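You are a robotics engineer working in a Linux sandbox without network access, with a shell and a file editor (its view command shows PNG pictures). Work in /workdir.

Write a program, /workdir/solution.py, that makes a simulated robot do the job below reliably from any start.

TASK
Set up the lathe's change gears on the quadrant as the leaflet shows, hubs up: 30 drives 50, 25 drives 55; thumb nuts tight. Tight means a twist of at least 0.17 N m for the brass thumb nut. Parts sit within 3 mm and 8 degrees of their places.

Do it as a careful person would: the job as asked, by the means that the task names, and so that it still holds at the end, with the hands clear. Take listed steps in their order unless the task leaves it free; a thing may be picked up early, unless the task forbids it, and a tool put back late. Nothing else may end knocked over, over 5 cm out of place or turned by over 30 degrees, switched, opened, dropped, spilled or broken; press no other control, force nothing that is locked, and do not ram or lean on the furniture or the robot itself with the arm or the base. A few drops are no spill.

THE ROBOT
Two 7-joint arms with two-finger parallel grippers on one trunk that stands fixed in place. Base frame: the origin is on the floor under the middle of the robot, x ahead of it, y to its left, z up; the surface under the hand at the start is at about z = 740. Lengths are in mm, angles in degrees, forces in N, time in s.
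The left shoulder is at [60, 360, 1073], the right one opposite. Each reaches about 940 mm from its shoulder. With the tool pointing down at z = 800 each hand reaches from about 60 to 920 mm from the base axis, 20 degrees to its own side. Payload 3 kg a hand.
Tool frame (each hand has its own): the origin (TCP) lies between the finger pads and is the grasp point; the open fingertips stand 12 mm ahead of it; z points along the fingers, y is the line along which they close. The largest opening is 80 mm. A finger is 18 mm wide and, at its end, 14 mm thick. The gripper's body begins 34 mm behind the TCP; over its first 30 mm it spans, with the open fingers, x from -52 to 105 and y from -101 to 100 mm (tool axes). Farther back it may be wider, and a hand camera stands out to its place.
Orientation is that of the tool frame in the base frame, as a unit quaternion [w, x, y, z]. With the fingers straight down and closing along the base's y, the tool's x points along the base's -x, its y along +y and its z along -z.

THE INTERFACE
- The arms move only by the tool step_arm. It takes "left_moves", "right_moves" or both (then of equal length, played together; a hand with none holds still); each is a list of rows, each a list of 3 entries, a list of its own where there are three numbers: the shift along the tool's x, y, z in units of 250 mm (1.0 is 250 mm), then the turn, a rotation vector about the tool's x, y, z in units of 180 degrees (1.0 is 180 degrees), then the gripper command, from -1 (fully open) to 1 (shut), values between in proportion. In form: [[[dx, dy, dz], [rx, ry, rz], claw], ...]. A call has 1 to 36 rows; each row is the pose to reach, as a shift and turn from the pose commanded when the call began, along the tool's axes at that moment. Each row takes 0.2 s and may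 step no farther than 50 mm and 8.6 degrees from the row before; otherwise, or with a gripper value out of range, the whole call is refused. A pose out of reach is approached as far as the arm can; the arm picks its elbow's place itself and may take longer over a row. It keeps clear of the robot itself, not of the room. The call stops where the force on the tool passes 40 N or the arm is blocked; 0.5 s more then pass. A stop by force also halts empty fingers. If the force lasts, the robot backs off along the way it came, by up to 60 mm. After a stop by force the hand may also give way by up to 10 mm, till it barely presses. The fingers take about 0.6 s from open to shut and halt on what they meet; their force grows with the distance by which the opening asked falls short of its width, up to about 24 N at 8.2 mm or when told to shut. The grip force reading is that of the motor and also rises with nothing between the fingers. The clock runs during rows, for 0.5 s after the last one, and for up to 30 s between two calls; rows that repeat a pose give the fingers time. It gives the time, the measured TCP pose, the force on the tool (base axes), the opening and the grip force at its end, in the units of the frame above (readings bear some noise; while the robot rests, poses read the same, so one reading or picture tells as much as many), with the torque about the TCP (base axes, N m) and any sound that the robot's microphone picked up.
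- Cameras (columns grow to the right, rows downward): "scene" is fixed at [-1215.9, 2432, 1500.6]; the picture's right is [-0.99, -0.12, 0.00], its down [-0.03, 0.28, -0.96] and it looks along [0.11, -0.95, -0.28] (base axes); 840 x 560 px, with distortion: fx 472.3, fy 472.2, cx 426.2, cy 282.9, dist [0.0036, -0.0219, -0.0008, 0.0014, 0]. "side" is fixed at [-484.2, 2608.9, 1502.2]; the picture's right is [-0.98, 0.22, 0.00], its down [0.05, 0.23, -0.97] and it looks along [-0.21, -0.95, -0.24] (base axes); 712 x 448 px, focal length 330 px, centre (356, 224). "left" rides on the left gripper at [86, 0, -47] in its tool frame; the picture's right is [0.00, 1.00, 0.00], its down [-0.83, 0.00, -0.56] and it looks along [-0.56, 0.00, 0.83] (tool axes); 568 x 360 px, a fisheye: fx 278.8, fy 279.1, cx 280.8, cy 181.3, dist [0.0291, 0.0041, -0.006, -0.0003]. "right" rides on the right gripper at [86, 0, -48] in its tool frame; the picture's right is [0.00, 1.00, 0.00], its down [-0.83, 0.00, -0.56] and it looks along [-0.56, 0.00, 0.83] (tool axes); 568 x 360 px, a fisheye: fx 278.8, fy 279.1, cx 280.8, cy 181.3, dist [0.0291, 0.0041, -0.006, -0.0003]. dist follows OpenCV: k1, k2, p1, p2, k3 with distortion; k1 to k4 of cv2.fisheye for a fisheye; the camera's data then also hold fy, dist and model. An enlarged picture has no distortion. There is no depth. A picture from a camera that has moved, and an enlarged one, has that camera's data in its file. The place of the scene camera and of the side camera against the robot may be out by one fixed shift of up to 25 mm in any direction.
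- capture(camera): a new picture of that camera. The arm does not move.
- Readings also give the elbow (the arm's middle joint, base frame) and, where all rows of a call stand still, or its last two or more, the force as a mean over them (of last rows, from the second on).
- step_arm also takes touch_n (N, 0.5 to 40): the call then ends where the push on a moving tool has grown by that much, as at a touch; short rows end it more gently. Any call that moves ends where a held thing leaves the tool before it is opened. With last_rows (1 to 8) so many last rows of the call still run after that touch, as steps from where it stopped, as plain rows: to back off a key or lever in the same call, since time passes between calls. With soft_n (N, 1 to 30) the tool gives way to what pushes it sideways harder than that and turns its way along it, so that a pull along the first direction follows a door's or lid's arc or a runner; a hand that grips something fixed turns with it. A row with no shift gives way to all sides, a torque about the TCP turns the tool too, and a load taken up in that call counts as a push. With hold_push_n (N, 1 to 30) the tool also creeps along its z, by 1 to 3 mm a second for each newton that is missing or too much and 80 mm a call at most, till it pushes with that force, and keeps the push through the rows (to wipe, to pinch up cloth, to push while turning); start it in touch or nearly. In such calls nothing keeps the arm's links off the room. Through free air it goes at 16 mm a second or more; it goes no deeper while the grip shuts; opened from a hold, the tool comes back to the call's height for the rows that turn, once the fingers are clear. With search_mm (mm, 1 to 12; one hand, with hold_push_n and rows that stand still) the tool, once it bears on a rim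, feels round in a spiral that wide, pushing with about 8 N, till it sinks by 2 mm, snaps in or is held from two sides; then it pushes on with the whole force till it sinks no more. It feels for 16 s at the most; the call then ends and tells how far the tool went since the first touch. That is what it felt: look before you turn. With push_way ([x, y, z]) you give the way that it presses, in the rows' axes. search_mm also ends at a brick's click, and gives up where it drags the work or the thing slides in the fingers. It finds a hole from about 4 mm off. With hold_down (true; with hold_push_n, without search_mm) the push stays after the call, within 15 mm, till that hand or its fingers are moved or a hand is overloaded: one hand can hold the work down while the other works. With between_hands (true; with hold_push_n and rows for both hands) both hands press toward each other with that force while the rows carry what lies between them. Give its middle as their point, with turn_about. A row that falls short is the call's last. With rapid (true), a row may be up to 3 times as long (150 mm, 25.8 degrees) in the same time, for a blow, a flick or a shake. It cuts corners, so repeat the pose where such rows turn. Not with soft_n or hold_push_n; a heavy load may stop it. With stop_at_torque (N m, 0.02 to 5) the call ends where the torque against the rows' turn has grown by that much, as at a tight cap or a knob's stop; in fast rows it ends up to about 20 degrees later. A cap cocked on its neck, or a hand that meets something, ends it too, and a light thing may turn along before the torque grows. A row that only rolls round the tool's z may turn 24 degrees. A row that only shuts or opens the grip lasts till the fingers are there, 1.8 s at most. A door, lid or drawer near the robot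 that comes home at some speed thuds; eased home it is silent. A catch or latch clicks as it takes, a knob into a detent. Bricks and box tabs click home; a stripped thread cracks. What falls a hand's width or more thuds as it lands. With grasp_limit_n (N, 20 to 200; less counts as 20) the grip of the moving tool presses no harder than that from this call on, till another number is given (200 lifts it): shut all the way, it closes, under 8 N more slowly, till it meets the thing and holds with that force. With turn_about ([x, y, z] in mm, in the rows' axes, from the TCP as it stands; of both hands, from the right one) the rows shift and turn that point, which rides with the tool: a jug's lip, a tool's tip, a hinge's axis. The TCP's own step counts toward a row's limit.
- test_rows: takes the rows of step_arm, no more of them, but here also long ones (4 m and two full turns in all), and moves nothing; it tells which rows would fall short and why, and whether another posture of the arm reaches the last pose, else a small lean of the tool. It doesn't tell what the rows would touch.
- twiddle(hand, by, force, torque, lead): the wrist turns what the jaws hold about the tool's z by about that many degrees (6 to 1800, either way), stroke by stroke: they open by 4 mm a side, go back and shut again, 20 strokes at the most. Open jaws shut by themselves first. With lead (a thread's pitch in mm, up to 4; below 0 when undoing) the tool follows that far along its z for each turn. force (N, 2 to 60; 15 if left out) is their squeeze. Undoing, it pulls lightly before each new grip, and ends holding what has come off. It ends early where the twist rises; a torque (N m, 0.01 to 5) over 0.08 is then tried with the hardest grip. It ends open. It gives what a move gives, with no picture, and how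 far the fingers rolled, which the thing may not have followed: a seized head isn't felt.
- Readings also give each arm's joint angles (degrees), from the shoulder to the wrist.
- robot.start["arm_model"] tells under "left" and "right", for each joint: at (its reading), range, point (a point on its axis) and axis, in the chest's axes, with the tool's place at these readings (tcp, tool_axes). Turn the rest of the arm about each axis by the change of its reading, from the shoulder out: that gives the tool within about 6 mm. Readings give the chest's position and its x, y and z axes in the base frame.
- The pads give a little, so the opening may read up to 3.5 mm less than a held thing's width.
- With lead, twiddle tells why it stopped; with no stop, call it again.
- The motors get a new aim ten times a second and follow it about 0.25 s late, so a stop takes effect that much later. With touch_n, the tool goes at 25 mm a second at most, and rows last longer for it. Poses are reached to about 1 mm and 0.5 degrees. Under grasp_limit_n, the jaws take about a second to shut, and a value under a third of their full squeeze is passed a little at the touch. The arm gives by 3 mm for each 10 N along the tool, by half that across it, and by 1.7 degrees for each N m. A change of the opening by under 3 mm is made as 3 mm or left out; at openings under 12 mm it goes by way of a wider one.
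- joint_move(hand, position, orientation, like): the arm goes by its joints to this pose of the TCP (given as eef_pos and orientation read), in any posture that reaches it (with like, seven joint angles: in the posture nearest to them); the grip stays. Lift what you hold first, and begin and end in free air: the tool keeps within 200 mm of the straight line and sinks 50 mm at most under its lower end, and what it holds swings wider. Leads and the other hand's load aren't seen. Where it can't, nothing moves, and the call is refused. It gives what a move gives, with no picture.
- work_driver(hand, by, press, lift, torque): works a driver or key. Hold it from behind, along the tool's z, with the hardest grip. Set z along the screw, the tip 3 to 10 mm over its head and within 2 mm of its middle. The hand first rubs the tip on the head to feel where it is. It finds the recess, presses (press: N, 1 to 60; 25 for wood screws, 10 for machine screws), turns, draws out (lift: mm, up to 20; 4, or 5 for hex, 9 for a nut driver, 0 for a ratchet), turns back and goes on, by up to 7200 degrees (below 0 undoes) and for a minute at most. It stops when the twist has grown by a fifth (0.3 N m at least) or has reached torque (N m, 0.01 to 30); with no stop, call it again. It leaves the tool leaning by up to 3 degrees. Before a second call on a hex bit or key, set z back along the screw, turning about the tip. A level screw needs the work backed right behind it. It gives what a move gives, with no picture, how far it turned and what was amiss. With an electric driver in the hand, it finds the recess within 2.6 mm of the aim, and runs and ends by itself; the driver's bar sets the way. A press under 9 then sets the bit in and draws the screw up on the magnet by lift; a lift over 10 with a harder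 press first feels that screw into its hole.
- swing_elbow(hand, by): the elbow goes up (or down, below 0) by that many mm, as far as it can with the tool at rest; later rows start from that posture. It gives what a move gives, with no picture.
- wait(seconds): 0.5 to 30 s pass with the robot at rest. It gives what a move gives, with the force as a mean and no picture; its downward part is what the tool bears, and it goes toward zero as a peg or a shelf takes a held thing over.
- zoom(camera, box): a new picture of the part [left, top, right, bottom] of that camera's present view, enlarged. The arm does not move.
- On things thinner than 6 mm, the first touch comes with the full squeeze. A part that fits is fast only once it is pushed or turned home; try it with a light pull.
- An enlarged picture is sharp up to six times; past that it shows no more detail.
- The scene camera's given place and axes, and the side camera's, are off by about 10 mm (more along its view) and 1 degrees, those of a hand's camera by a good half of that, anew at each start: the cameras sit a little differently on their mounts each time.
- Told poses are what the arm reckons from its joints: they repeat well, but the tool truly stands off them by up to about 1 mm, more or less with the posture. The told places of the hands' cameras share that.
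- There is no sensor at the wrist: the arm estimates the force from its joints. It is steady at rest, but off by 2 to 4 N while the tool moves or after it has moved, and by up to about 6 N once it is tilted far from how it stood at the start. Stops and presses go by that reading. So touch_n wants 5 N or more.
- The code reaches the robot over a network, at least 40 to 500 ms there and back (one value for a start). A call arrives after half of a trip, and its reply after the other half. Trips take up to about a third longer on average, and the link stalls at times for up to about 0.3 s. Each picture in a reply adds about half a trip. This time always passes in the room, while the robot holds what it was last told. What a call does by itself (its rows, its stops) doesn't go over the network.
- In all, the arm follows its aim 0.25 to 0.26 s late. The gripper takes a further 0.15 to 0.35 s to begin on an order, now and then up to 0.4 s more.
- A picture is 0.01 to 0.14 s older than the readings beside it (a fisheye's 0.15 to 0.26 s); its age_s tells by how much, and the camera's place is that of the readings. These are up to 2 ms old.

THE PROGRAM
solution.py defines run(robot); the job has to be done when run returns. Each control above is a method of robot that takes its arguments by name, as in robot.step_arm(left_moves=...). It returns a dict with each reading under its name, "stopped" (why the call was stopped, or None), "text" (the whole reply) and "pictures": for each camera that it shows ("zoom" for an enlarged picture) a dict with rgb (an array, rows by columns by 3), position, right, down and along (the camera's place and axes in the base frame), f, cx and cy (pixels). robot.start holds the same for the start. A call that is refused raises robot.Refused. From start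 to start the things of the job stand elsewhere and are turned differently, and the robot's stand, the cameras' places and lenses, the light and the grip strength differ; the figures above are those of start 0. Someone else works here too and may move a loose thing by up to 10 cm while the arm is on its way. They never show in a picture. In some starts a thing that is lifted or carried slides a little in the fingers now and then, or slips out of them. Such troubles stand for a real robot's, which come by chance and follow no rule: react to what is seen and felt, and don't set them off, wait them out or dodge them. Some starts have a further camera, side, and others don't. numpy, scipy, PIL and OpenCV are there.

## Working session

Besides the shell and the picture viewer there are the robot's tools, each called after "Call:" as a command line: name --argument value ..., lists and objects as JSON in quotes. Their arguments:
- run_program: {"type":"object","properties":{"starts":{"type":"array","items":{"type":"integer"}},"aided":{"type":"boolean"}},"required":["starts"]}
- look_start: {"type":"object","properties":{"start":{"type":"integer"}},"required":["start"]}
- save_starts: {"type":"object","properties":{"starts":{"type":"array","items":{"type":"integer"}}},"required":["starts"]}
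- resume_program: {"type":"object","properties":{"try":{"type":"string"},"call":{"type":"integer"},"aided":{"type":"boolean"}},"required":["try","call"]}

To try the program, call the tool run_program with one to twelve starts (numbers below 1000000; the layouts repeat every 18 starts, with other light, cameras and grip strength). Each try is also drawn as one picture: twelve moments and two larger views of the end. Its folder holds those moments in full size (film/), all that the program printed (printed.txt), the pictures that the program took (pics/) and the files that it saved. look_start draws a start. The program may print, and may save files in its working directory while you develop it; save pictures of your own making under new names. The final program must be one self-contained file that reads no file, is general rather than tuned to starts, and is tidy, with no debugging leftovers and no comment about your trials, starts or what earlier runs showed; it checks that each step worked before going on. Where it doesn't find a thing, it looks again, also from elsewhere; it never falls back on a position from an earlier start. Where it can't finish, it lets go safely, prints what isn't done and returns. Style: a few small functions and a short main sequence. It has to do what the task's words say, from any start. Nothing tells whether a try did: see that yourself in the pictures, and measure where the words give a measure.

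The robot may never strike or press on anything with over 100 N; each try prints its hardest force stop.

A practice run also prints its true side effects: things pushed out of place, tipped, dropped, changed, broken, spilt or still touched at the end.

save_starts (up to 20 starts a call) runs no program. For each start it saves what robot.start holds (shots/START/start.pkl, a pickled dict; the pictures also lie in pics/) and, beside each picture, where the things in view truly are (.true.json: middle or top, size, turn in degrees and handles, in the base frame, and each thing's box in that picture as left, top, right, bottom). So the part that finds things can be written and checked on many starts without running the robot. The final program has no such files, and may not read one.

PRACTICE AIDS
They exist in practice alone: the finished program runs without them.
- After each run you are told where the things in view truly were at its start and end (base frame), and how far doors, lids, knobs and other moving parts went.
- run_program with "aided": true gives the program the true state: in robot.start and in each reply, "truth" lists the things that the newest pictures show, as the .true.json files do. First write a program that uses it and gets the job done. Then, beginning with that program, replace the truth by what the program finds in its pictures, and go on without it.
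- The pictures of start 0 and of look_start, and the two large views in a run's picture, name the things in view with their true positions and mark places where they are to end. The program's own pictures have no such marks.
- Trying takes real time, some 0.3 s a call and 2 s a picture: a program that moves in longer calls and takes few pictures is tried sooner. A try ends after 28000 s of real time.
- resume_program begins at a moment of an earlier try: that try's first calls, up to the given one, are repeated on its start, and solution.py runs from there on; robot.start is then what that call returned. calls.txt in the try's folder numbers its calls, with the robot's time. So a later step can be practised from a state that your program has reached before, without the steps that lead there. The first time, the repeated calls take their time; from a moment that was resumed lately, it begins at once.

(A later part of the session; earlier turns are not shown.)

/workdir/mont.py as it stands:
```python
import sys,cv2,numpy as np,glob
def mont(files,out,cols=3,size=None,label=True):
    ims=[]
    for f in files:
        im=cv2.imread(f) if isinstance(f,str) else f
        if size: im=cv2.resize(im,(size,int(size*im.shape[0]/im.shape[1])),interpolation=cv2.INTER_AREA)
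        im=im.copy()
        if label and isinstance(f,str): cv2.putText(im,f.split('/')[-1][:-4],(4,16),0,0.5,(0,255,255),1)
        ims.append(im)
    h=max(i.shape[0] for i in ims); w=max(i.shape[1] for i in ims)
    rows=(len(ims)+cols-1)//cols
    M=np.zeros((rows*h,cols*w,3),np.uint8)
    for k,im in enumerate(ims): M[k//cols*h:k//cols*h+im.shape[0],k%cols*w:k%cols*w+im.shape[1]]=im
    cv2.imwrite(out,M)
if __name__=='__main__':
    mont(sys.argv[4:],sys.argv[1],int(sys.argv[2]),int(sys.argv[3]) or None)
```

Call:
run_program --starts '[0]'

```text
start 0: the program ran to its end; ended at 82 s after 79 calls; force stops 0; side effects: none; picture: runs/005_start0/film.png
truly, at the start (base frame, mm): twenty five tooth gear middle [733.0, -126.0, 757.0], turned -99.0 degrees; thirty tooth gear middle [792.0, 234.0, 757.0], turned -170.0 degrees; fifty tooth gear middle [828.0, 331.0, 757.0], turned 65.0 degrees; fifty five tooth gear middle [790.0, -195.0, 757.0], turned -90.0 degrees; bronze spacer middle [620.0, 348.0, 757.0], turned 19.0 degrees; bronze spacer middle [821.0, 137.0, 757.0], turned -170.0 degrees; black stud washer middle [635.0, 260.0, 759.0], turned -90.0 degrees; black stud washer middle [635.0, 200.0, 759.0], turned -90.0 degrees; black stud washer middle [635.0, 140.0, 759.0], turned -90.0 degrees; brass thumb nut middle [549.0, -104.0, 746.0], turned 71.0 degrees; brass thumb nut middle [592.0, -213.0, 755.0], turned 150.0 degrees; brass thumb nut middle [657.0, -138.0, 755.0], turned -105.0 degrees; gear quadrant middle [740.0, 55.0, 790.0], turned -90.0 degrees; forty tooth gear middle [695.0, -195.0, 757.0], turned -90.0 degrees; gear kit board middle [720.0, 55.0, 751.0], turned -90.0 degrees; yellow duster middle [728.0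, 525.0, 766.0], its own corners [[703.0, 480.0, 741.0], [618.0, 539.0, 744.0], [763.0, 518.0, 810.0], [779.0, 438.0, 747.0]], 19% lying open
truly, at the end (base frame, mm): twenty five tooth gear middle [733.0, -126.0, 757.0], turned -99.0 degrees; thirty tooth gear middle [792.0, 234.0, 757.0], turned -170.0 degrees; fifty tooth gear middle [829.0, 331.0, 757.0], turned 68.0 degrees; fifty five tooth gear middle [789.0, -195.0, 757.0], turned -90.0 degrees; bronze spacer middle [620.0, 348.0, 757.0], turned 19.0 degrees; bronze spacer middle [821.0, 137.0, 757.0], turned -170.0 degrees; black stud washer middle [635.0, 260.0, 759.0], turned -90.0 degrees; black stud washer middle [635.0, 200.0, 759.0], turned -90.0 degrees; black stud washer middle [635.0, 140.0, 759.0], turned -90.0 degrees; brass thumb nut middle [549.0, -104.0, 746.0], turned 71.0 degrees; brass thumb nut middle [592.0, -213.0, 755.0], turned 150.0 degrees; brass thumb nut middle [657.0, -138.0, 755.0], turned -105.0 degrees; gear kit board middle [720.0, 55.0, 751.0], turned -90.0 degrees; gear quadrant middle [740.0, 55.0, 790.0], turned -90.0 degrees; yellow duster middle [728.0, 525.0, 766.0], its own corners [[703.0, 480.0, 741.0], [618.0, 539.0, 744.0], [763.0, 518.0, 810.0], [779.0, 438.0, 747.0]], 19% lying open; gear leaflet middle [977.0, 18.0, 873.0], turned -90.0 degrees
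[710. 260. 800.] [702.6, 262.0, 800.1] [0.032, 0.153, 0.988, -0.011] None []
g 0.3 28.0 0.1 [1.7, 0.3, 0.8]
3.33 times; it has an f, cx and cy of its own (568, 568, 3) 927.4
left [710 260 785] [703.6, 261.9, 785.6] [0.032, 0.153, 0.988, -0.011] None []
left [710 260 750] [707.1, 260.7, 762.4] [0.033, 0.152, 0.988, -0.005] stopped in row 2 (left hand): the force on the tool changed by as much as was asked; the commanded pose now lies on the row's line, as far along as the tool got []
 [-0.6, 0.8, 4.0]
rest [707.1, 260.6, 762.4] [-0.1, 0.2, 4.4]
left [707.1 260.6 792.4] [704.9, 261.6, 791.2] [0.034, 0.152, 0.988, -0.005] None []
up [704.9, 261.6, 791.2] [707.1 260.6 792.4] [0.9, -0.1, 1.6]
left [710 260 800] [709.3, 258.3, 800.4] [0.034, 0.152, 0.988, -0.005] None []
left [710. 260. 800.] [709.3, 258.4, 800.5] [0.034, 0.152, 0.988, -0.005] None []
left [710. 260. 800.] [709.3, 258.4, 800.5] [0.034, 0.152, 0.988, -0.005] None []
g 0.45 22.0 0.1 [0.3, 1.0, 1.3]
3.33 times; it has an f, cx and cy of its own (568, 568, 3) 928.1
left [710 260 785] [710.5, 258.2, 785.7] [0.034, 0.152, 0.988, -0.005] None []
left [710 260 750] [712.6, 257.7, 762.2] [0.034, 0.152, 0.988, -0.005] stopped in row 1 (left hand): the force on the tool changed by as much as was asked; the commanded pose now lies on the row's line, as far along as the tool got []
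 [0.1, 0.3, 2.6]
rest [711.2, 257.4, 762.1] [0.2, 0.2, 1.4]
left [711.2 257.4 792.1] [709.0, 257.9, 791.8] [0.034, 0.152, 0.988, -0.005] None []
up [709.0, 257.9, 791.8] [711.2 257.4 792.1] [0.7, 0.0, 0.8]
left [710 260 800] [710.5, 260.0, 800.0] [0.034, 0.152, 0.988, -0.005] None []
left [710. 260. 800.] [710.5, 259.9, 800.0] [0.034, 0.152, 0.988, -0.005] None []
left [710. 260. 800.] [710.5, 259.9, 800.0] [0.034, 0.152, 0.988, -0.005] None []
g 1 0.0 18.5 [-0.1, -0.2, 0.9]
3.32 times; it has an f, cx and cy of its own (568, 568, 3) 926.7
left [710 260 785] [711.3, 259.6, 784.8] [0.034, 0.152, 0.988, -0.005] None []
left [710 260 750] [713.5, 259.3, 762.1] [0.033, 0.152, 0.988, -0.005] stopped in row 1 (left hand): the force on the tool changed by as much as was asked; the commanded pose now lies on the row's line, as far along as the tool got []
 [0.1, -0.4, 1.6]
rest [712.9, 259.1, 762.1] [0.7, -0.3, 1.2]
left [712.9 259.1 792.1] [710.9, 260.2, 791.8] [0.034, 0.152, 0.988, -0.005] None []
up [710.9, 260.2, 791.8] [712.9 259.1 792.1] [0.2, -0.2, 1.4]
left [710 260 800] [709.7, 260.2, 800.0] [0.034, 0.152, 0.988, -0.005] None []
```

```bash
cd /workdir; ls runs/005_start0; grep -v times runs/005_start0/printed.txt | cut -c1-220 | head -64
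```

```text
calib.pkl
calls.txt
film
film.png
fingers.pkl
pics
printed.txt
solution.py
left [750  55 900] [749.2, 54.6, 899.8] [0.0, 0.0, 1.0, 0.0] None []
dict_keys(['stopped', 'text', 'taken', 'pictures'])
left [750  55 900] [749.8, 54.9, 900.4] [-0.001, -0.382, 0.924, -0.001] None []
left [750  55 900] [750.0, 54.8, 900.2] [0.0, 0.707, -0.707, 0.001] None []
left [750  55 900] [749.7, 54.1, 900.2] [0.0, 0.384, 0.924, 0.001] None []
left [750  55 900] [750.0, 54.4, 900.0] [0.001, 0.645, 0.764, 0.002] None []
left [760  55 950] [755.7, 55.1, 938.7] [-0.103, 0.158, 0.982, -0.001] None ['left hand out of reach, approached as far as the arm can: row 9 (row 9: the arm is stretched; short by 3.0 mm and 4.0 degrees)']
left [700  55 900] [701.2, 71.6, 885.2] [0.198, 0.153, 0.967, -0.05] None []
left [700  55 870] [703.1, 70.0, 855.7] [0.028, 0.157, 0.987, -0.021] None []
left [720 120 900] [740.7, 127.2, 884.5] [0.032, 0.326, 0.945, -0.018] None []
left [720 230 860] [776.9, 229.5, 840.3] [0.028, 0.156, 0.987, -0.02] None []
left [710 260 800] [779.9, 258.6, 779.1] [0.028, 0.157, 0.987, -0.02] None []
left [710. 260. 800.] [779.8, 258.3, 779.2] [0.028, 0.157, 0.987, -0.02] None []
left [710. 260. 800.] [779.8, 258.3, 779.2] [0.028, 0.157, 0.987, -0.02] None []
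g -1 80.0 0.1 [0.7, -1.0, 1.3]
left [710 260 785] [779.8, 257.1, 764.0] [0.027, 0.157, 0.987, -0.019] None []
left [710 260 750] [784.6, 257.5, 762.7] [0.032, 0.15, 0.988, -0.008] stopped in row 1 (left hand): the force on the tool changed by as much as was asked; the commanded pose now lies on the row's line, as far along as th
time_s: 32.9
left_eef_pos: [784.6, 257.5, 762.7]
left_orientation: [0.032, 0.15, 0.988, -0.008]
left_ft_force: [-0.2, 0.4, 4.5]
left_torque: [0.1, -0.21, -0.07]
left_gripper_width: 80.0
left_grasp_force: 0.1
left_joint angles: [5.4, 55.3, 3.2, 81.2, -2.4, 39.8, -8.5]
left_elbow: [365.1, 327.0, 1184.9]
right_eef_pos: [433.9, -217.1, 1065.0]
right_orientation: [0.0, 0.0, 1.0, 0.0]
right_ft_force: [1.6, 1.1, 0.2]
right_torque: [-0.12, 0.19, 0.1]
right_gripper_width: 80.0
right_grasp_force: 0.1
right_joint angles: [-7.6, -28.4, 26.7, 145.2, 14.1, 61.4, 9.3]
right_elbow: [-20.0, -312.0, 1385.9]
left joints allow a turn about the tool's z of: [220.0, -150.0]
chest position: [-0.2, -0.2, 1073.0]
chest axes: [[1.0, 0.0, 0.0001], [0.0, 1.0, 0.0001], [-0.0001, -0.0001, 1.0]]
stopped in row 1 (left hand): the force on the tool changed by as much as was asked; the commanded pose now lies on the row's line, as far along as the tool got [-0.2, 0.4, 4.5]
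rest [784.3, 257.5, 762.7] [0.6, -0.6, 2.0]
left [784.3 257.5 792.7] [782.4, 258.2, 792.2] [0.033, 0.152, 0.988, -0.01] None []
up [782.4, 258.2, 792.2] [784.3 257.5 792.7] [0.9, -0.1, 0.6]
left [710 260 800] [713.4, 282.4, 795.2] [0.032, 0.152, 0.988, -0.011] None []
left [710. 260. 800.] [713.0, 282.3, 794.9] [0.032, 0.153, 0.988, -0.011] None []
left [710. 260. 800.] [713.0, 282.3, 794.9] [0.032, 0.153, 0.988, -0.011] None []
g 0 40.0 0.1 [0.9, -0.3, 0.6]
left [710 260 785] [714.1, 281.2, 779.8] [0.032, 0.153, 0.988, -0.011] None []
left [710 260 750] [716.5, 281.4, 762.4] [0.031, 0.152, 0.988, -0.009] stopped in row 1 (left hand): the force on the tool changed by as much as was asked; the commanded pose now lies on the row's line, as far along as t
 [0.6, -0.2, 2.0]
rest [715.1, 281.1, 762.5] [-4.4, 0.2, 13.2]
left [715.1 281.1 792.5] [713.7, 282.4, 791.3] [0.032, 0.153, 0.988, -0.011] None []
up [713.7, 282.4, 791.3] [715.1 281.1 792.5] [0.6, 0.0, 1.1]
left [710 260 800] [702.5, 261.5, 800.6] [0.032, 0.153, 0.988, -0.011] None []
left [710. 260. 800.] [702.6, 262.0, 800.1] [0.032, 0.153, 0.988, -0.011] None []
left [710. 260. 800.] [702.6, 262.0, 800.1] [0.032, 0.153, 0.988, -0.011] None []
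g 0.3 28.0 0.1 [1.7, 0.3, 0.8]
left [710 260 785] [703.6, 261.9, 785.6] [0.032, 0.153, 0.988, -0.011] None []
left [710 260 750] [707.1, 260.7, 762.4] [0.033, 0.152, 0.988, -0.005] stopped in row 2 (left hand): the force on the tool changed by as much as was asked; the commanded pose now lies on the row's line, as far along as t
 [-0.6, 0.8, 4.0]
rest [707.1, 260.6, 762.4] [-0.1, 0.2, 4.4]
left [707.1 260.6 792.4] [704.9, 261.6, 791.2] [0.034, 0.152, 0.988, -0.005] None []
up [704.9, 261.6, 791.2] [707.1 260.6 792.4] [0.9, -0.1, 1.6]
left [710 260 800] [709.3, 258.3, 800.4] [0.034, 0.152, 0.988, -0.005] None []
left [710. 260. 800.] [709.3, 258.4, 800.5] [0.034, 0.152, 0.988, -0.005] None []
left [710. 260. 800.] [709.3, 258.4, 800.5] [0.034, 0.152, 0.988, -0.005] None []
```

```bash
cd /workdir; python3 -c "
import pickle,cv2
from mont import mont
F=pickle.load(open('runs/005_start0/fingers.pkl','rb'))
D=pickle.load(open('runs/005_start0/calib.pkl','rb'))
mont([F[0]['c']['rgb'][:,:,::-1],F[3]['c']['rgb'][:,:,::-1],F[4]['c']['rgb'][:,:,::-1],F[1]['z']['rgb'][:,:,::-1],F[3]['z']['rgb'][:,:,::-1],F[4]['z']['rgb'][:,:,::-1]],'my/f.png',3)
mont([d['z']['rgb'][:,:,::-1] for d in D],'my/c.png',3,400)
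"
```

```text
(no output)
```

View /workdir/my/f.png

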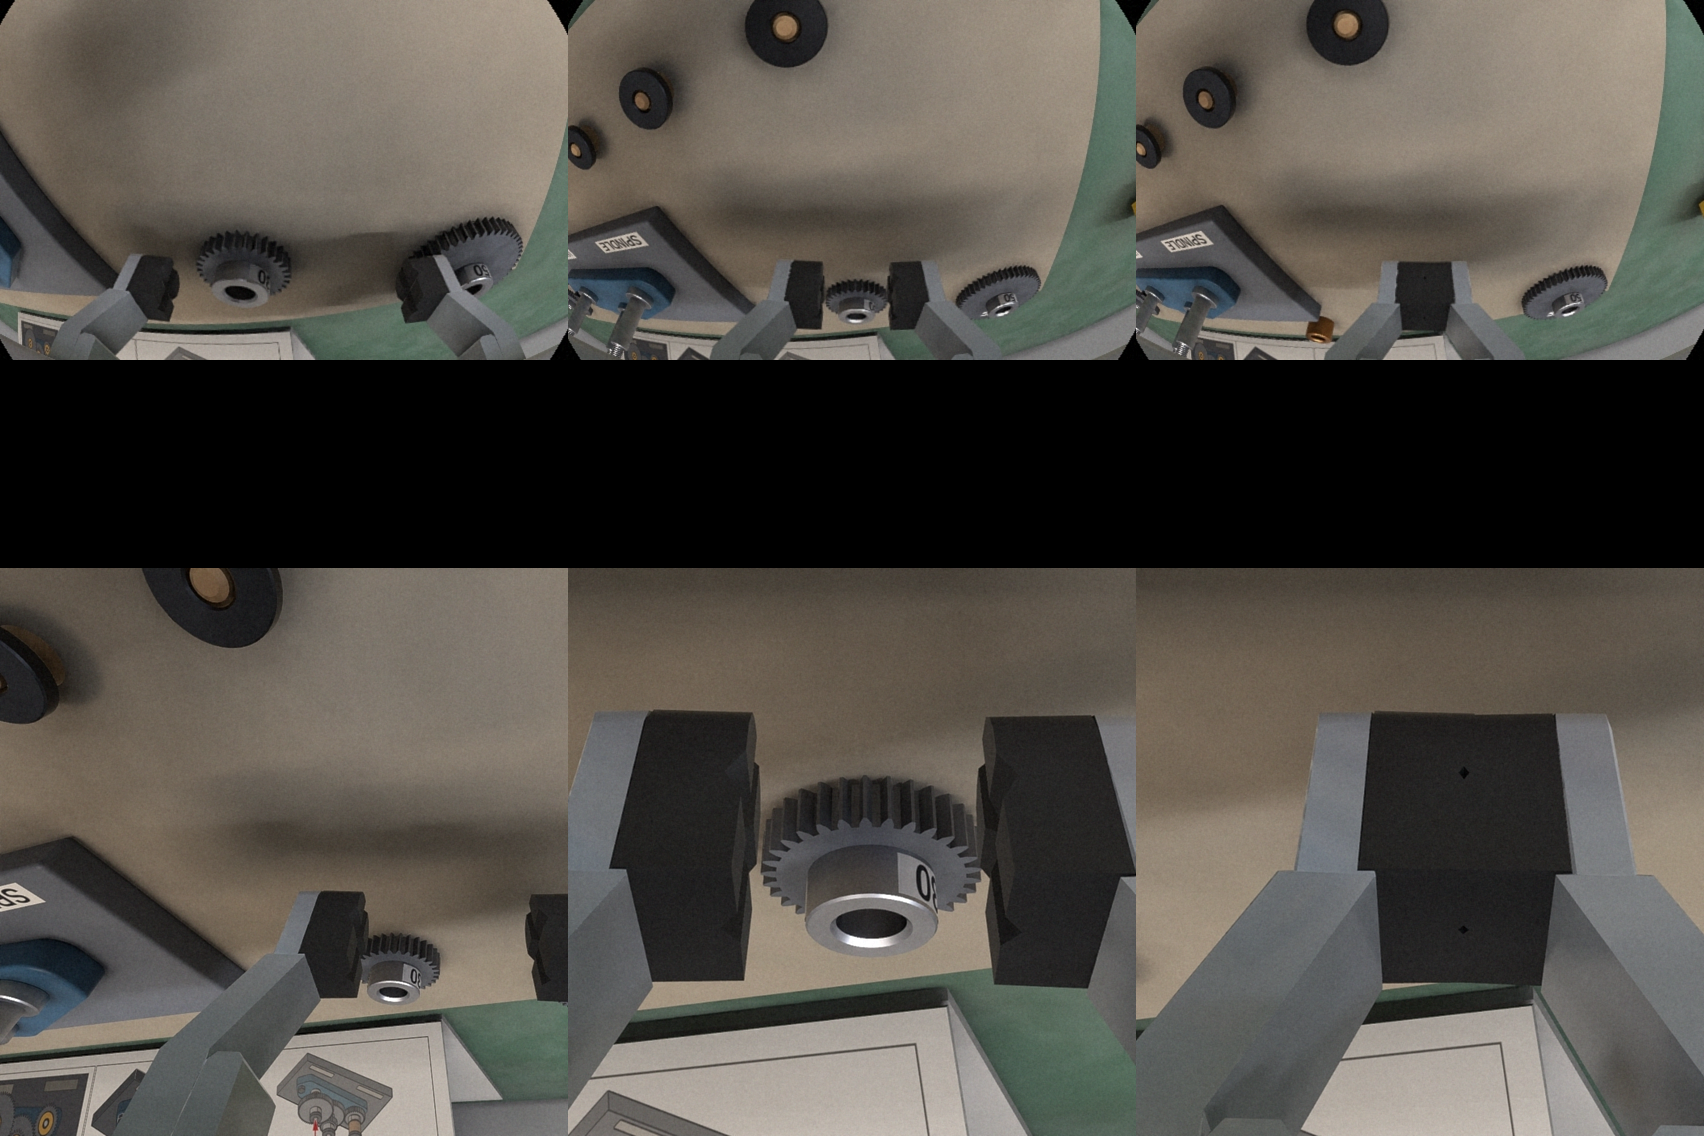

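View /workdir/my/c.png

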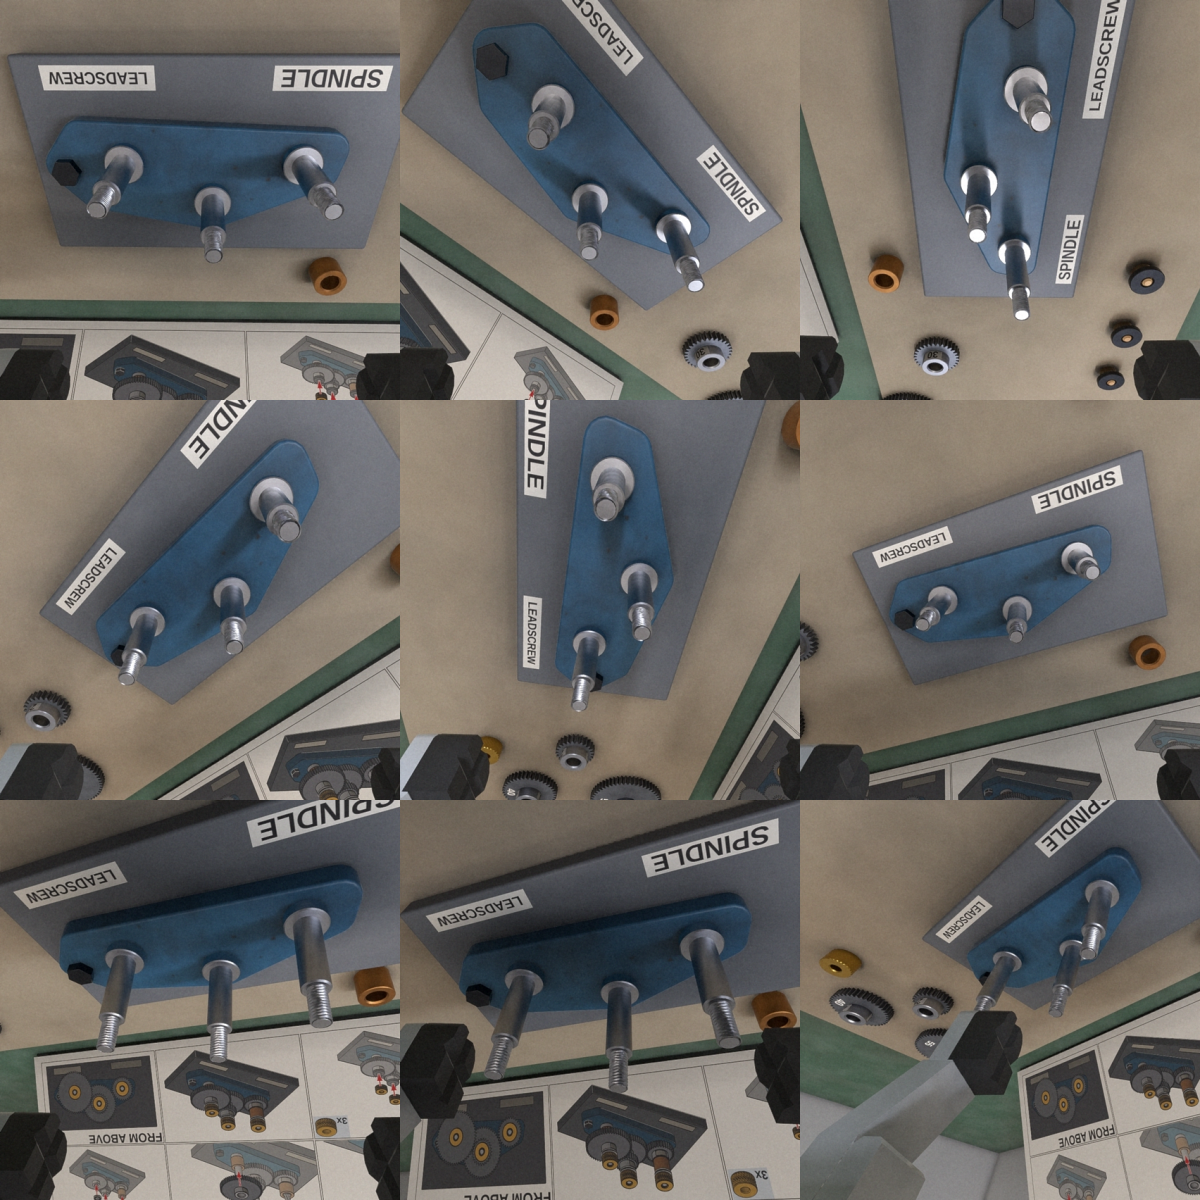

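```bash
cd /workdir; cat > geo0.py <<'E'
import pickle,cv2,numpy as np
from scipy.spatial.transform import Rotation as Rot
from scipy.optimize import least_squares
from scipy.ndimage import map_coordinates,gaussian_filter
D=pickle.load(open('runs/005_start0/calib.pkl','rb'))
def axes(c): return np.stack([c['right'],c['down'],c['along']],1)
def proj(c,P,h=np.zeros(6)):
    A=axes(c); p=c['position']+A@h[:3]; A=A@Rot.from_rotvec(np.radians(h[3:])).as_matrix()
    X=(np.atleast_2d(P)-p)@A
    return np.stack([c['cx']+c['f']*X[:,0]/X[:,2],c['cy']+c['f']*X[:,1]/X[:,2]],-1)
s=568/400
# rough hand marks: stud tops L,M,S ; collars L,M,S
obs={0:dict(tL=(97,211),tM=(212,256),tS=(334,211)),1:dict(tL=(538-400,139),tM=(589-400,253),tS=(695-400,286)),
2:dict(tL=(1041-800,121),tM=(976-800,236),tS=(1021-800,314)),3:dict(tL=(127,677-400),tM=(234,646-400),tS=(289,532-400)),4:dict(tL=(578-400,705-400),tM=(641-400,633-400),tS=(605-400,508-400)),
5:dict(tL=(921-800,623-400),tM=(1015-800,636-400),tS=(1091-800,573-400)),6:dict(tL=(106,1046-800),tM=(218,1056-800),tS=(322,1021-800)),7:dict(tL=(493-400,1073-800),tM=(619-400,1086-800),tS=(729-400,1041-800))}
lab={0:dict(a=(39,66),b=(153,66),c=(155,91),d=(45,91),e=(276,66),f=(392,66),g=(386,91),h=(273,91)),
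5:dict(a=(872-800,552-400),b=(946-800,527-400),c=(951-800,543-400),d=(878-800,568-400),e=(1032-800,497-400),f=(1119-800,466-400),g=(1122-800,484-400),h=(1036-800,514-400)),
2:dict(e=(1083-800,215),f=(1077-800,283),g=(1056-800,283),h=(1061-800,215),b=(1107-800,119),c=(1083-800,119)),
4:dict(b=(542-400,598-400),c=(542-400,598-400))}
del lab[4]
for k in lab: obs[k].update(lab[k])
names=sorted({n for o in obs.values() for n in o})
def res(x):
    h=x[:6];P=dict(zip(names,x[6:].reshape(-1,3)));r=[]
    for k,o in obs.items():
        for n,uv in o.items(): r+=list(proj(D[k]['z'],P[n],h)[0]-np.array(uv)*s)
    return np.array(r)
r=least_squares(res,np.r_[np.zeros(6),np.tile([740,55,790],len(names))])
print(r.x[:6].round(2),np.std(r.fun))
for n,p in zip(names,r.x[6:].reshape(-1,3)): print(n,(p-[740,55,0]).round(1))
for k in range(9): print(D[k]['z']['f'],D[k]['z']['cx'],D[k]['z']['cy'],np.abs(axes(D[k]['z'])-axes(D[k]['c'])).max())
for s_ in range(6):
    d=pickle.load(open(f'shots/{s_}/start.pkl','rb'))
    for hnd in('left','right'):
        q=d[hnd+'_orientation'];R=Rot.from_quat([q[1],q[2],q[3],q[0]]).as_matrix();c=d['pictures'][hnd]
        print(s_,hnd,(R.T@(c['position']-d[hnd+'_eef_pos'])).round(1),(R.T@c['along']).round(4),(R.T@c['right']).round(4),c['f'],c['cx'],c['cy'],c['rgb'].shape)
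E
python3 geo0.py
```

```text
[-1.39  5.99  6.56  0.25 -0.81 -0.61] 1.2173903382211544
a [-51.  -81.7 765.5]
b [-51.3 -28.  764.7]
c [-40.1 -28.  763.4]
d [-40.  -82.3 764.7]
e [-50.9  31.1 760.1]
f [-52.1  83.9 765.7]
g [-40.7  86.  761.9]
h [-39.2  31.6 757.7]
tL [ -7.8 -44.2 828.5]
tM [ 13.5   1.6 828.4]
tS [ -7.9  47.3 828.6]
479.2 288.3 355.9 0.0002000000000000001
479.6 265.8 354.3 0.000300000000000078
485.1 253.5 335.9 0.00039999999999999996
481.8 308.2 347.5 0.000300000000000078
485.5 318.1 333.6 0.0005000000000000004
481.8 288.3 349.0 0.00020000000000000573
497.1 290.7 299.3 0.00040000000000006697
467.9 290.8 181.2 0.00019999999999997797
413.2 478.4 179.2 0.00020000000000000052
0 left [ 86.7   1.5 -47.2] [-5.639e-01  8.000e-04  8.259e-01] [-4.0e-04  1.0e+00 -1.2e-03] 278.8 280.8 181.3 (360, 568, 3)
0 right [ 86.   -0.3 -47.5] [-0.5626  0.001   0.8267] [-4.0e-04  1.0e+00 -1.3e-03] 278.8 280.8 181.3 (360, 568, 3)
1 left [ 84.    0.2 -46.9] [-5.620e-01 -5.000e-04  8.272e-01] [-1.e-03  1.e+00 -1.e-04] 278.8 280.8 181.3 (360, 568, 3)
1 right [ 86.5   0.7 -47.3] [-0.5629  0.      0.8266] [5.e-04 1.e+00 5.e-04] 278.8 280.8 181.3 (360, 568, 3)
2 left [ 86.    1.7 -47.4] [-0.5634 -0.      0.8262] [-0.e+00  1.e+00  1.e-04] 278.8 280.8 181.3 (360, 568, 3)
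2 right [ 86.1  -0.5 -47.2] [-5.622e-01  5.000e-04  8.270e-01] [ 7.e-04  1.e+00 -2.e-04] 278.8 280.8 181.3 (360, 568, 3)
3 left [ 86.8  -1.1 -47.5] [-5.628e-01  7.000e-04  8.266e-01] [ 4.e-04  1.e+00 -4.e-04] 278.8 280.8 181.3 (360, 568, 3)
3 right [ 85.1   0.3 -47.3] [-5.629e-01 -4.000e-04  8.265e-01] [-2.e-04  1.e+00  3.e-04] 278.8 280.8 181.3 (360, 568, 3)
4 left [ 85.1   1.2 -47.2] [-5.608e-01  5.000e-04  8.280e-01] [-2.e-04  1.e+00 -8.e-04] 278.8 280.8 181.3 (360, 568, 3)
4 right [ 86.7  -0.2 -47.3] [-0.5611  0.001   0.8278] [ 1.e-04  1.e+00 -1.e-03] 278.8 280.8 181.3 (360, 568, 3)
5 left [ 84.7  -1.7 -47.2] [-5.612e-01  1.000e-04  8.276e-01] [6.e-04 1.e+00 3.e-04] 278.8 280.8 181.3 (360, 568, 3)
5 right [ 85.7   0.9 -47.2] [-5.626e-01  5.000e-04  8.268e-01] [-1.e-04  1.e+00 -6.e-04] 278.8 280.8 181.3 (360, 568, 3)
```

```bash
cd /workdir; cat >> geo0.py <<'E'
for k in range(9):
    o=D[k]['o'];q=o['left_orientation'];R=Rot.from_quat([q[1],q[2],q[3],q[0]]).as_matrix();c=D[k]['c']
    print((R.T@(c['position']-o['left_eef_pos'])).round(2),(R.T@c['along']).round(4),(R.T@c['right']).round(4))
E
python3 geo0.py | tail -9
cat > geo1.py <<'E'
import pickle,cv2,numpy as np
from scipy.spatial.transform import Rotation as Rot
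from scipy.optimize import least_squares
from scipy.ndimage import map_coordinates,gaussian_filter
from mont import mont
D=pickle.load(open('runs/005_start0/calib.pkl','rb'))
def axes(c): return np.stack([c['right'],c['down'],c['along']],1)
def proj(c,P,h=np.zeros(6)):
    A=axes(c); p=c['position']+A@h[:3]; A=A@Rot.from_rotvec(np.radians(h[3:])).as_matrix()
    X=(np.atleast_2d(P)-p)@A
    return np.stack([c['cx']+c['f']*X[:,0]/X[:,2],c['cy']+c['f']*X[:,1]/X[:,2]],-1)
def rect(x0,x1,y0,y1,z):
    t=np.linspace(.1,.9,16);u=np.linspace(.2,.8,6)
    P=[(x0,y0+(y1-y0)*a,z) for a in t]+[(x1,y0+(y1-y0)*a,z) for a in t]+[(x0+(x1-x0)*a,y0,z) for a in u]+[(x0+(x1-x0)*a,y1,z) for a in u]
    N=[(-1,0,0)]*16+[(1,0,0)]*16+[(0,-1,0)]*6+[(0,1,0)]*6
    return np.array(P,float),np.array(N,float)
def circ(x,y,z,r,n=24):
    a=np.arange(n)*2*np.pi/n;N=np.stack([np.cos(a),np.sin(a),0*a],1)
    return N*r+[x,y,z],N
def model(g):
    parts=[rect(*g[0:4],g[4]),rect(*g[5:9],g[9])]+[circ(g[10+2*i],g[11+2*i],g[16],g[17]) for i in range(3)]+[circ(g[10+2*i],g[11+2*i],g[18],g[19]) for i in range(3)]
    return np.vstack([p[0] for p in parts])+[740,55,0],np.vstack([p[1] for p in parts])
g=np.array([-51,-40,-82,-28,763.5,-51,-40,31,85,763.5,-7.8,-44.2,13.5,1.6,-7.9,47.3,828.5,3.2,776,9.6])
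h=np.array([-1.39,5.99,6.56,0.25,-0.81,-0.61])
def edges(c,P,N,h,reach):
    G=gaussian_filter(c['rgb'].mean(2),0.8)
    uv=proj(c,P,h);T=proj(c,P+0.1*np.cross(N,[0,0,1]),h)-uv;n=np.stack([T[:,1],-T[:,0]],1);n/=np.linalg.norm(n,axis=1)[:,None]
    n*=np.sign(((proj(c,P+.1*N,h)-uv)*n).sum(1))[:,None]
    s=np.arange(-reach,reach+.01,.25);Q=uv[:,None]+s[None,:,None]*n[:,None]
    pr=map_coordinates(G,[Q[...,1],Q[...,0]],order=1);d=-np.gradient(pr,axis=1)*4
    k=d.argmax(1);ok=(d.max(1)>6)&(k>0)&(k<len(s)-1)&(uv.min(1)>3)&(uv.max(1)<564)
    return uv+s[k][:,None]*n,n,ok
for reach in (8,6,4,3,2,2):
    P,N=model(g);E=[edges(d['z'],P,N,h,reach) for d in D]
    def res(x):
        P,_=model(x[6:]);return np.concatenate([((proj(d['z'],P,x[:6])-e)*n).sum(1)[ok] for d,(e,n,ok) in zip(D,E)])
    r=least_squares(res,np.r_[h,g],loss='soft_l1',f_scale=.5);h,g=r.x[:6],r.x[6:]
    print(h.round(2),g.round(2),np.median(abs(r.fun)))
ims=[]
for d,(e,n,ok) in zip(D,E):
    im=cv2.resize(d['z']['rgb'][:,:,::-1],None,fx=2,fy=2)
    for u in proj(d['z'],model(g)[0],h): cv2.circle(im,(int(u[0]*2+1),int(u[1]*2+1)),1,(0,0,255),-1)
    ims.append(im)
    def res(x): return ((proj(d['z'],model(g)[0]+x,h)-e)*n).sum(1)[ok]
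    r=least_squares(res,np.zeros(3),loss='soft_l1',f_scale=.5);print(r.x.round(2),np.median(abs(r.fun)).round(2))
mont([ims[0][100:800],ims[7][100:900]],'my/c.png',2)
E
python3 geo1.py
```

```text
[ 86.    0.7 -47.8] [-0.5636  0.0018  0.826 ] [ 1.9e-03  1.0e+00 -9.0e-04]
[ 85.61   1.46 -47.08] [-0.5652 -0.0017  0.825 ] [-0.0013  1.      0.0012]
[ 84.37   0.83 -46.58] [-5.629e-01 -7.000e-04  8.266e-01] [6.0e-04 1.0e+00 1.2e-03]
[ 87.36   0.24 -46.73] [-0.5633  0.003   0.8262] [ 0.0023  1.     -0.0021]
[ 87.1   -0.51 -46.81] [-0.5611  0.0021  0.8277] [ 3.1e-03  1.0e+00 -3.0e-04]
[ 86.88   1.22 -46.99] [-0.5642  0.0018  0.8256] [ 3.e-04  1.e+00 -2.e-03]
[ 86.72   1.04 -47.53] [-0.5633  0.0031  0.8263] [ 3.0e-04  1.0e+00 -3.5e-03]
[ 87.01   0.91 -47.23] [-0.5616  0.002   0.8274] [ 0.0013  1.     -0.0016]
[ 87.23   0.66 -46.93] [-0.5613  0.0009  0.8276] [-6.0e-04  1.0e+00 -1.4e-03]
[-1.59  7.23  5.92  0.33 -0.75 -0.54] [-50.69 -39.63 -83.61 -27.68 763.36 -50.91 -39.95  30.17  86.28 763.39
  -7.54 -44.08  13.62   1.5   -7.72  46.93 830.54   3.13 780.43   9.61] 0.41133909418056036
[-1.61  7.46  5.72  0.36 -0.74 -0.56] [-50.7  -39.63 -83.69 -27.67 763.47 -51.01 -39.98  30.17  86.31 763.57
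  -7.55 -44.09  13.58   1.48  -7.74  46.88 830.88   3.16 780.72   9.75] 0.3820883315038802
[-1.59  7.48  5.74  0.37 -0.75 -0.55] [-50.71 -39.64 -83.66 -27.66 763.47 -50.99 -39.95  30.18  86.32 763.57
  -7.56 -44.08  13.59   1.48  -7.75  46.88 830.92   3.15 780.75   9.74] 0.3157726733292751
[-1.61  7.55  5.73  0.38 -0.74 -0.55] [-50.7  -39.63 -83.65 -27.66 763.51 -50.99 -39.95  30.17  86.32 763.61
  -7.56 -44.07  13.6    1.48  -7.74  46.88 830.96   3.14 780.77   9.74] 0.2780413150636653
[-1.62  7.57  5.75  0.39 -0.74 -0.55] [-50.69 -39.62 -83.63 -27.66 763.52 -50.98 -39.95  30.16  86.3  763.62
  -7.53 -44.05  13.61   1.48  -7.73  46.89 830.94   3.12 780.76   9.74] 0.2859139877693909
[-1.63  7.58  5.76  0.39 -0.74 -0.56] [-50.68 -39.62 -83.63 -27.66 763.52 -50.98 -39.95  30.15  86.3  763.62
  -7.53 -44.05  13.6    1.49  -7.72  46.89 830.94   3.12 780.75   9.74] 0.2621792726134461
[-0.17 -0.02 -0.23] 0.28
[ 0.13 -0.06  0.03] 0.19
[-0.12  0.16 -0.15] 0.31
[-0.02 -0.06 -0.01] 0.2
[ 0.08 -0.08 -0.16] 0.25
[0.08 0.18 0.44] 0.21
[-0.06 -0.27  0.11] 0.27
[0.02 0.15 0.04] 0.24
[-0.13  0.01 -0.24] 0.17
```

View /workdir/my/c.png

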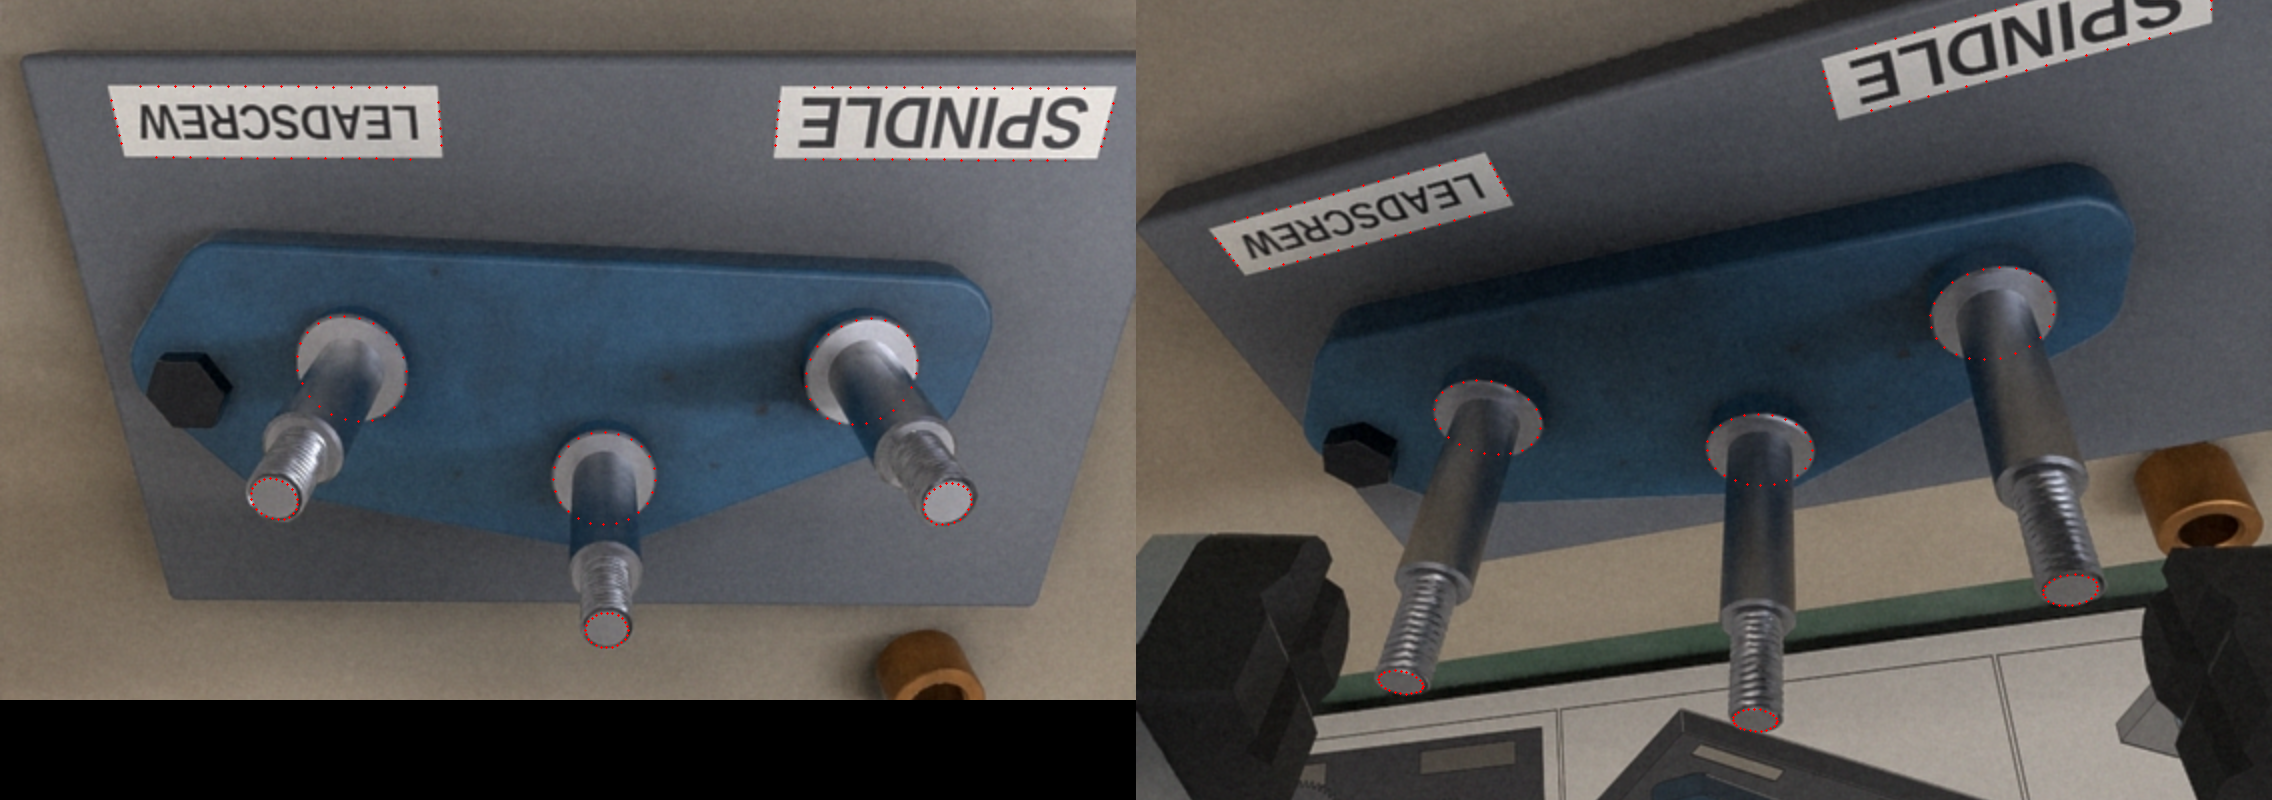

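```bash
cd /workdir; cat > explore_base.py <<'E'
import numpy as np, cv2, pickle
from scipy.spatial.transform import Rotation as Rot
np.set_printoptions(suppress=True,precision=2,linewidth=200)
def R_of(q): return Rot.from_quat([q[1],q[2],q[3],q[0]]).as_matrix()
DOWN=np.diag([-1.,1,-1])
def tilt(a): return DOWN@Rot.from_euler('y',a,degrees=True).as_matrix()
def yawed(a,t=0): return Rot.from_euler('z',a,degrees=True).as_matrix()@tilt(t)
class Arm:
    def __init__(s,robot,h):
        s.r=robot;s.h=h;s.note(robot.start);s.g=1-s.o[h+'_gripper_width']/40
    def note(s,o):
        s.o=o;s.p=np.array(o[s.h+'_eef_pos']);s.R=R_of(o[s.h+'_orientation']);s.f=np.array(o[s.h+'_ft_force']);s.w=o[s.h+'_gripper_width'];return o
    def go(s,p,R=None,step=40,hold=1,say=True,**k):
        R=s.R if R is None else R
        d=s.R.T@(np.array(p)-s.p); rv=Rot.from_matrix(s.R.T@R).as_rotvec(degrees=True)
        n=int(max(1,np.ceil(np.linalg.norm(d)/step),np.ceil(np.linalg.norm(rv)/8)))
        rows=[[list(d*i/n/250),list(rv*i/n/180),s.g] for i in range(1,n+1)]
        rows+=rows[-1:]*hold
        o=s.note(s.r.step_arm(**{s.h+'_moves':rows},**k))
        if say: print(s.h,np.round(p,1),'->',s.p,'rot err',Rot.from_matrix(s.R@R.T).as_rotvec(degrees=True),'F',s.f,'w',s.w,o[s.h+'_grasp_force'],(o['stopped'] or '')[:75],[l for l in o['text'].split('\n') if 'reach' in l or 'sound' in l or 'heard' in l])
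        return o
    def by(s,d,**k): return s.go(s.p+d,**k)
    def grip(s,w,**k):
        s.g=1-w/40; return s.go(s.p,hold=3,**k)
    def look(s): 
        s.c=s.r.capture(camera=s.h)['pictures'][s.h]; return s.c
    def zoom(s,u,v,half):
        u=np.clip(u,half,568-half);v=np.clip(v,half,360-half)
        return s.r.zoom(camera=s.h,box=[int(u-half),int(v-half),int(u+half),int(v+half)])['pictures']['zoom']
E
cp explore_base.py solution.py; cat >> solution.py <<'E'
def run(robot):
    L=Arm(robot,'left'); Rr=Arm(robot,'right')
    L.go([792,234,850],DOWN)
    def rep():
        c=L.look(); print('   cam',c['position'],c['along']*1000,c['right']*1000,'rel',L.R.T@(c['position']-L.p))
    rep()
    for i in range(2): L.note(robot.wait(seconds=0.5)); print(L.p); rep()
    for d in ([.3,0,0],[.3,0,0],[.3,0,0],[-.3,0,0],[-.3,0,0],[0,.3,0],[0,.3,0],[0,-.3,0],[0,-1,0],[0,1,0]):
        L.by(np.array(d)); rep()
    for i in range(3): L.go([792,234,850],DOWN)
    L.grip(36)
    L.go([792,234,790],DOWN); L.go([792,234,770.5],DOWN,step=10)
    L.look()
    L.grip(0)
    L.by([0,0,20],step=10); L.zoom(281,290,70)
    L.go([792,234,870],DOWN)
    S=np.array([733,100.4,0])
    L.go(S+[0,0,870],DOWN); L.go(S+[0,0,860],DOWN);L.go(S+[0,0,860],DOWN)
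    L.look(); L.zoom(281,270,90)
    L.by([0,0,-62],touch_n=6,step=5); L.look()
    L.note(robot.wait(seconds=0.5)); print(L.p,L.f)
E
```

```text
(no output)
```

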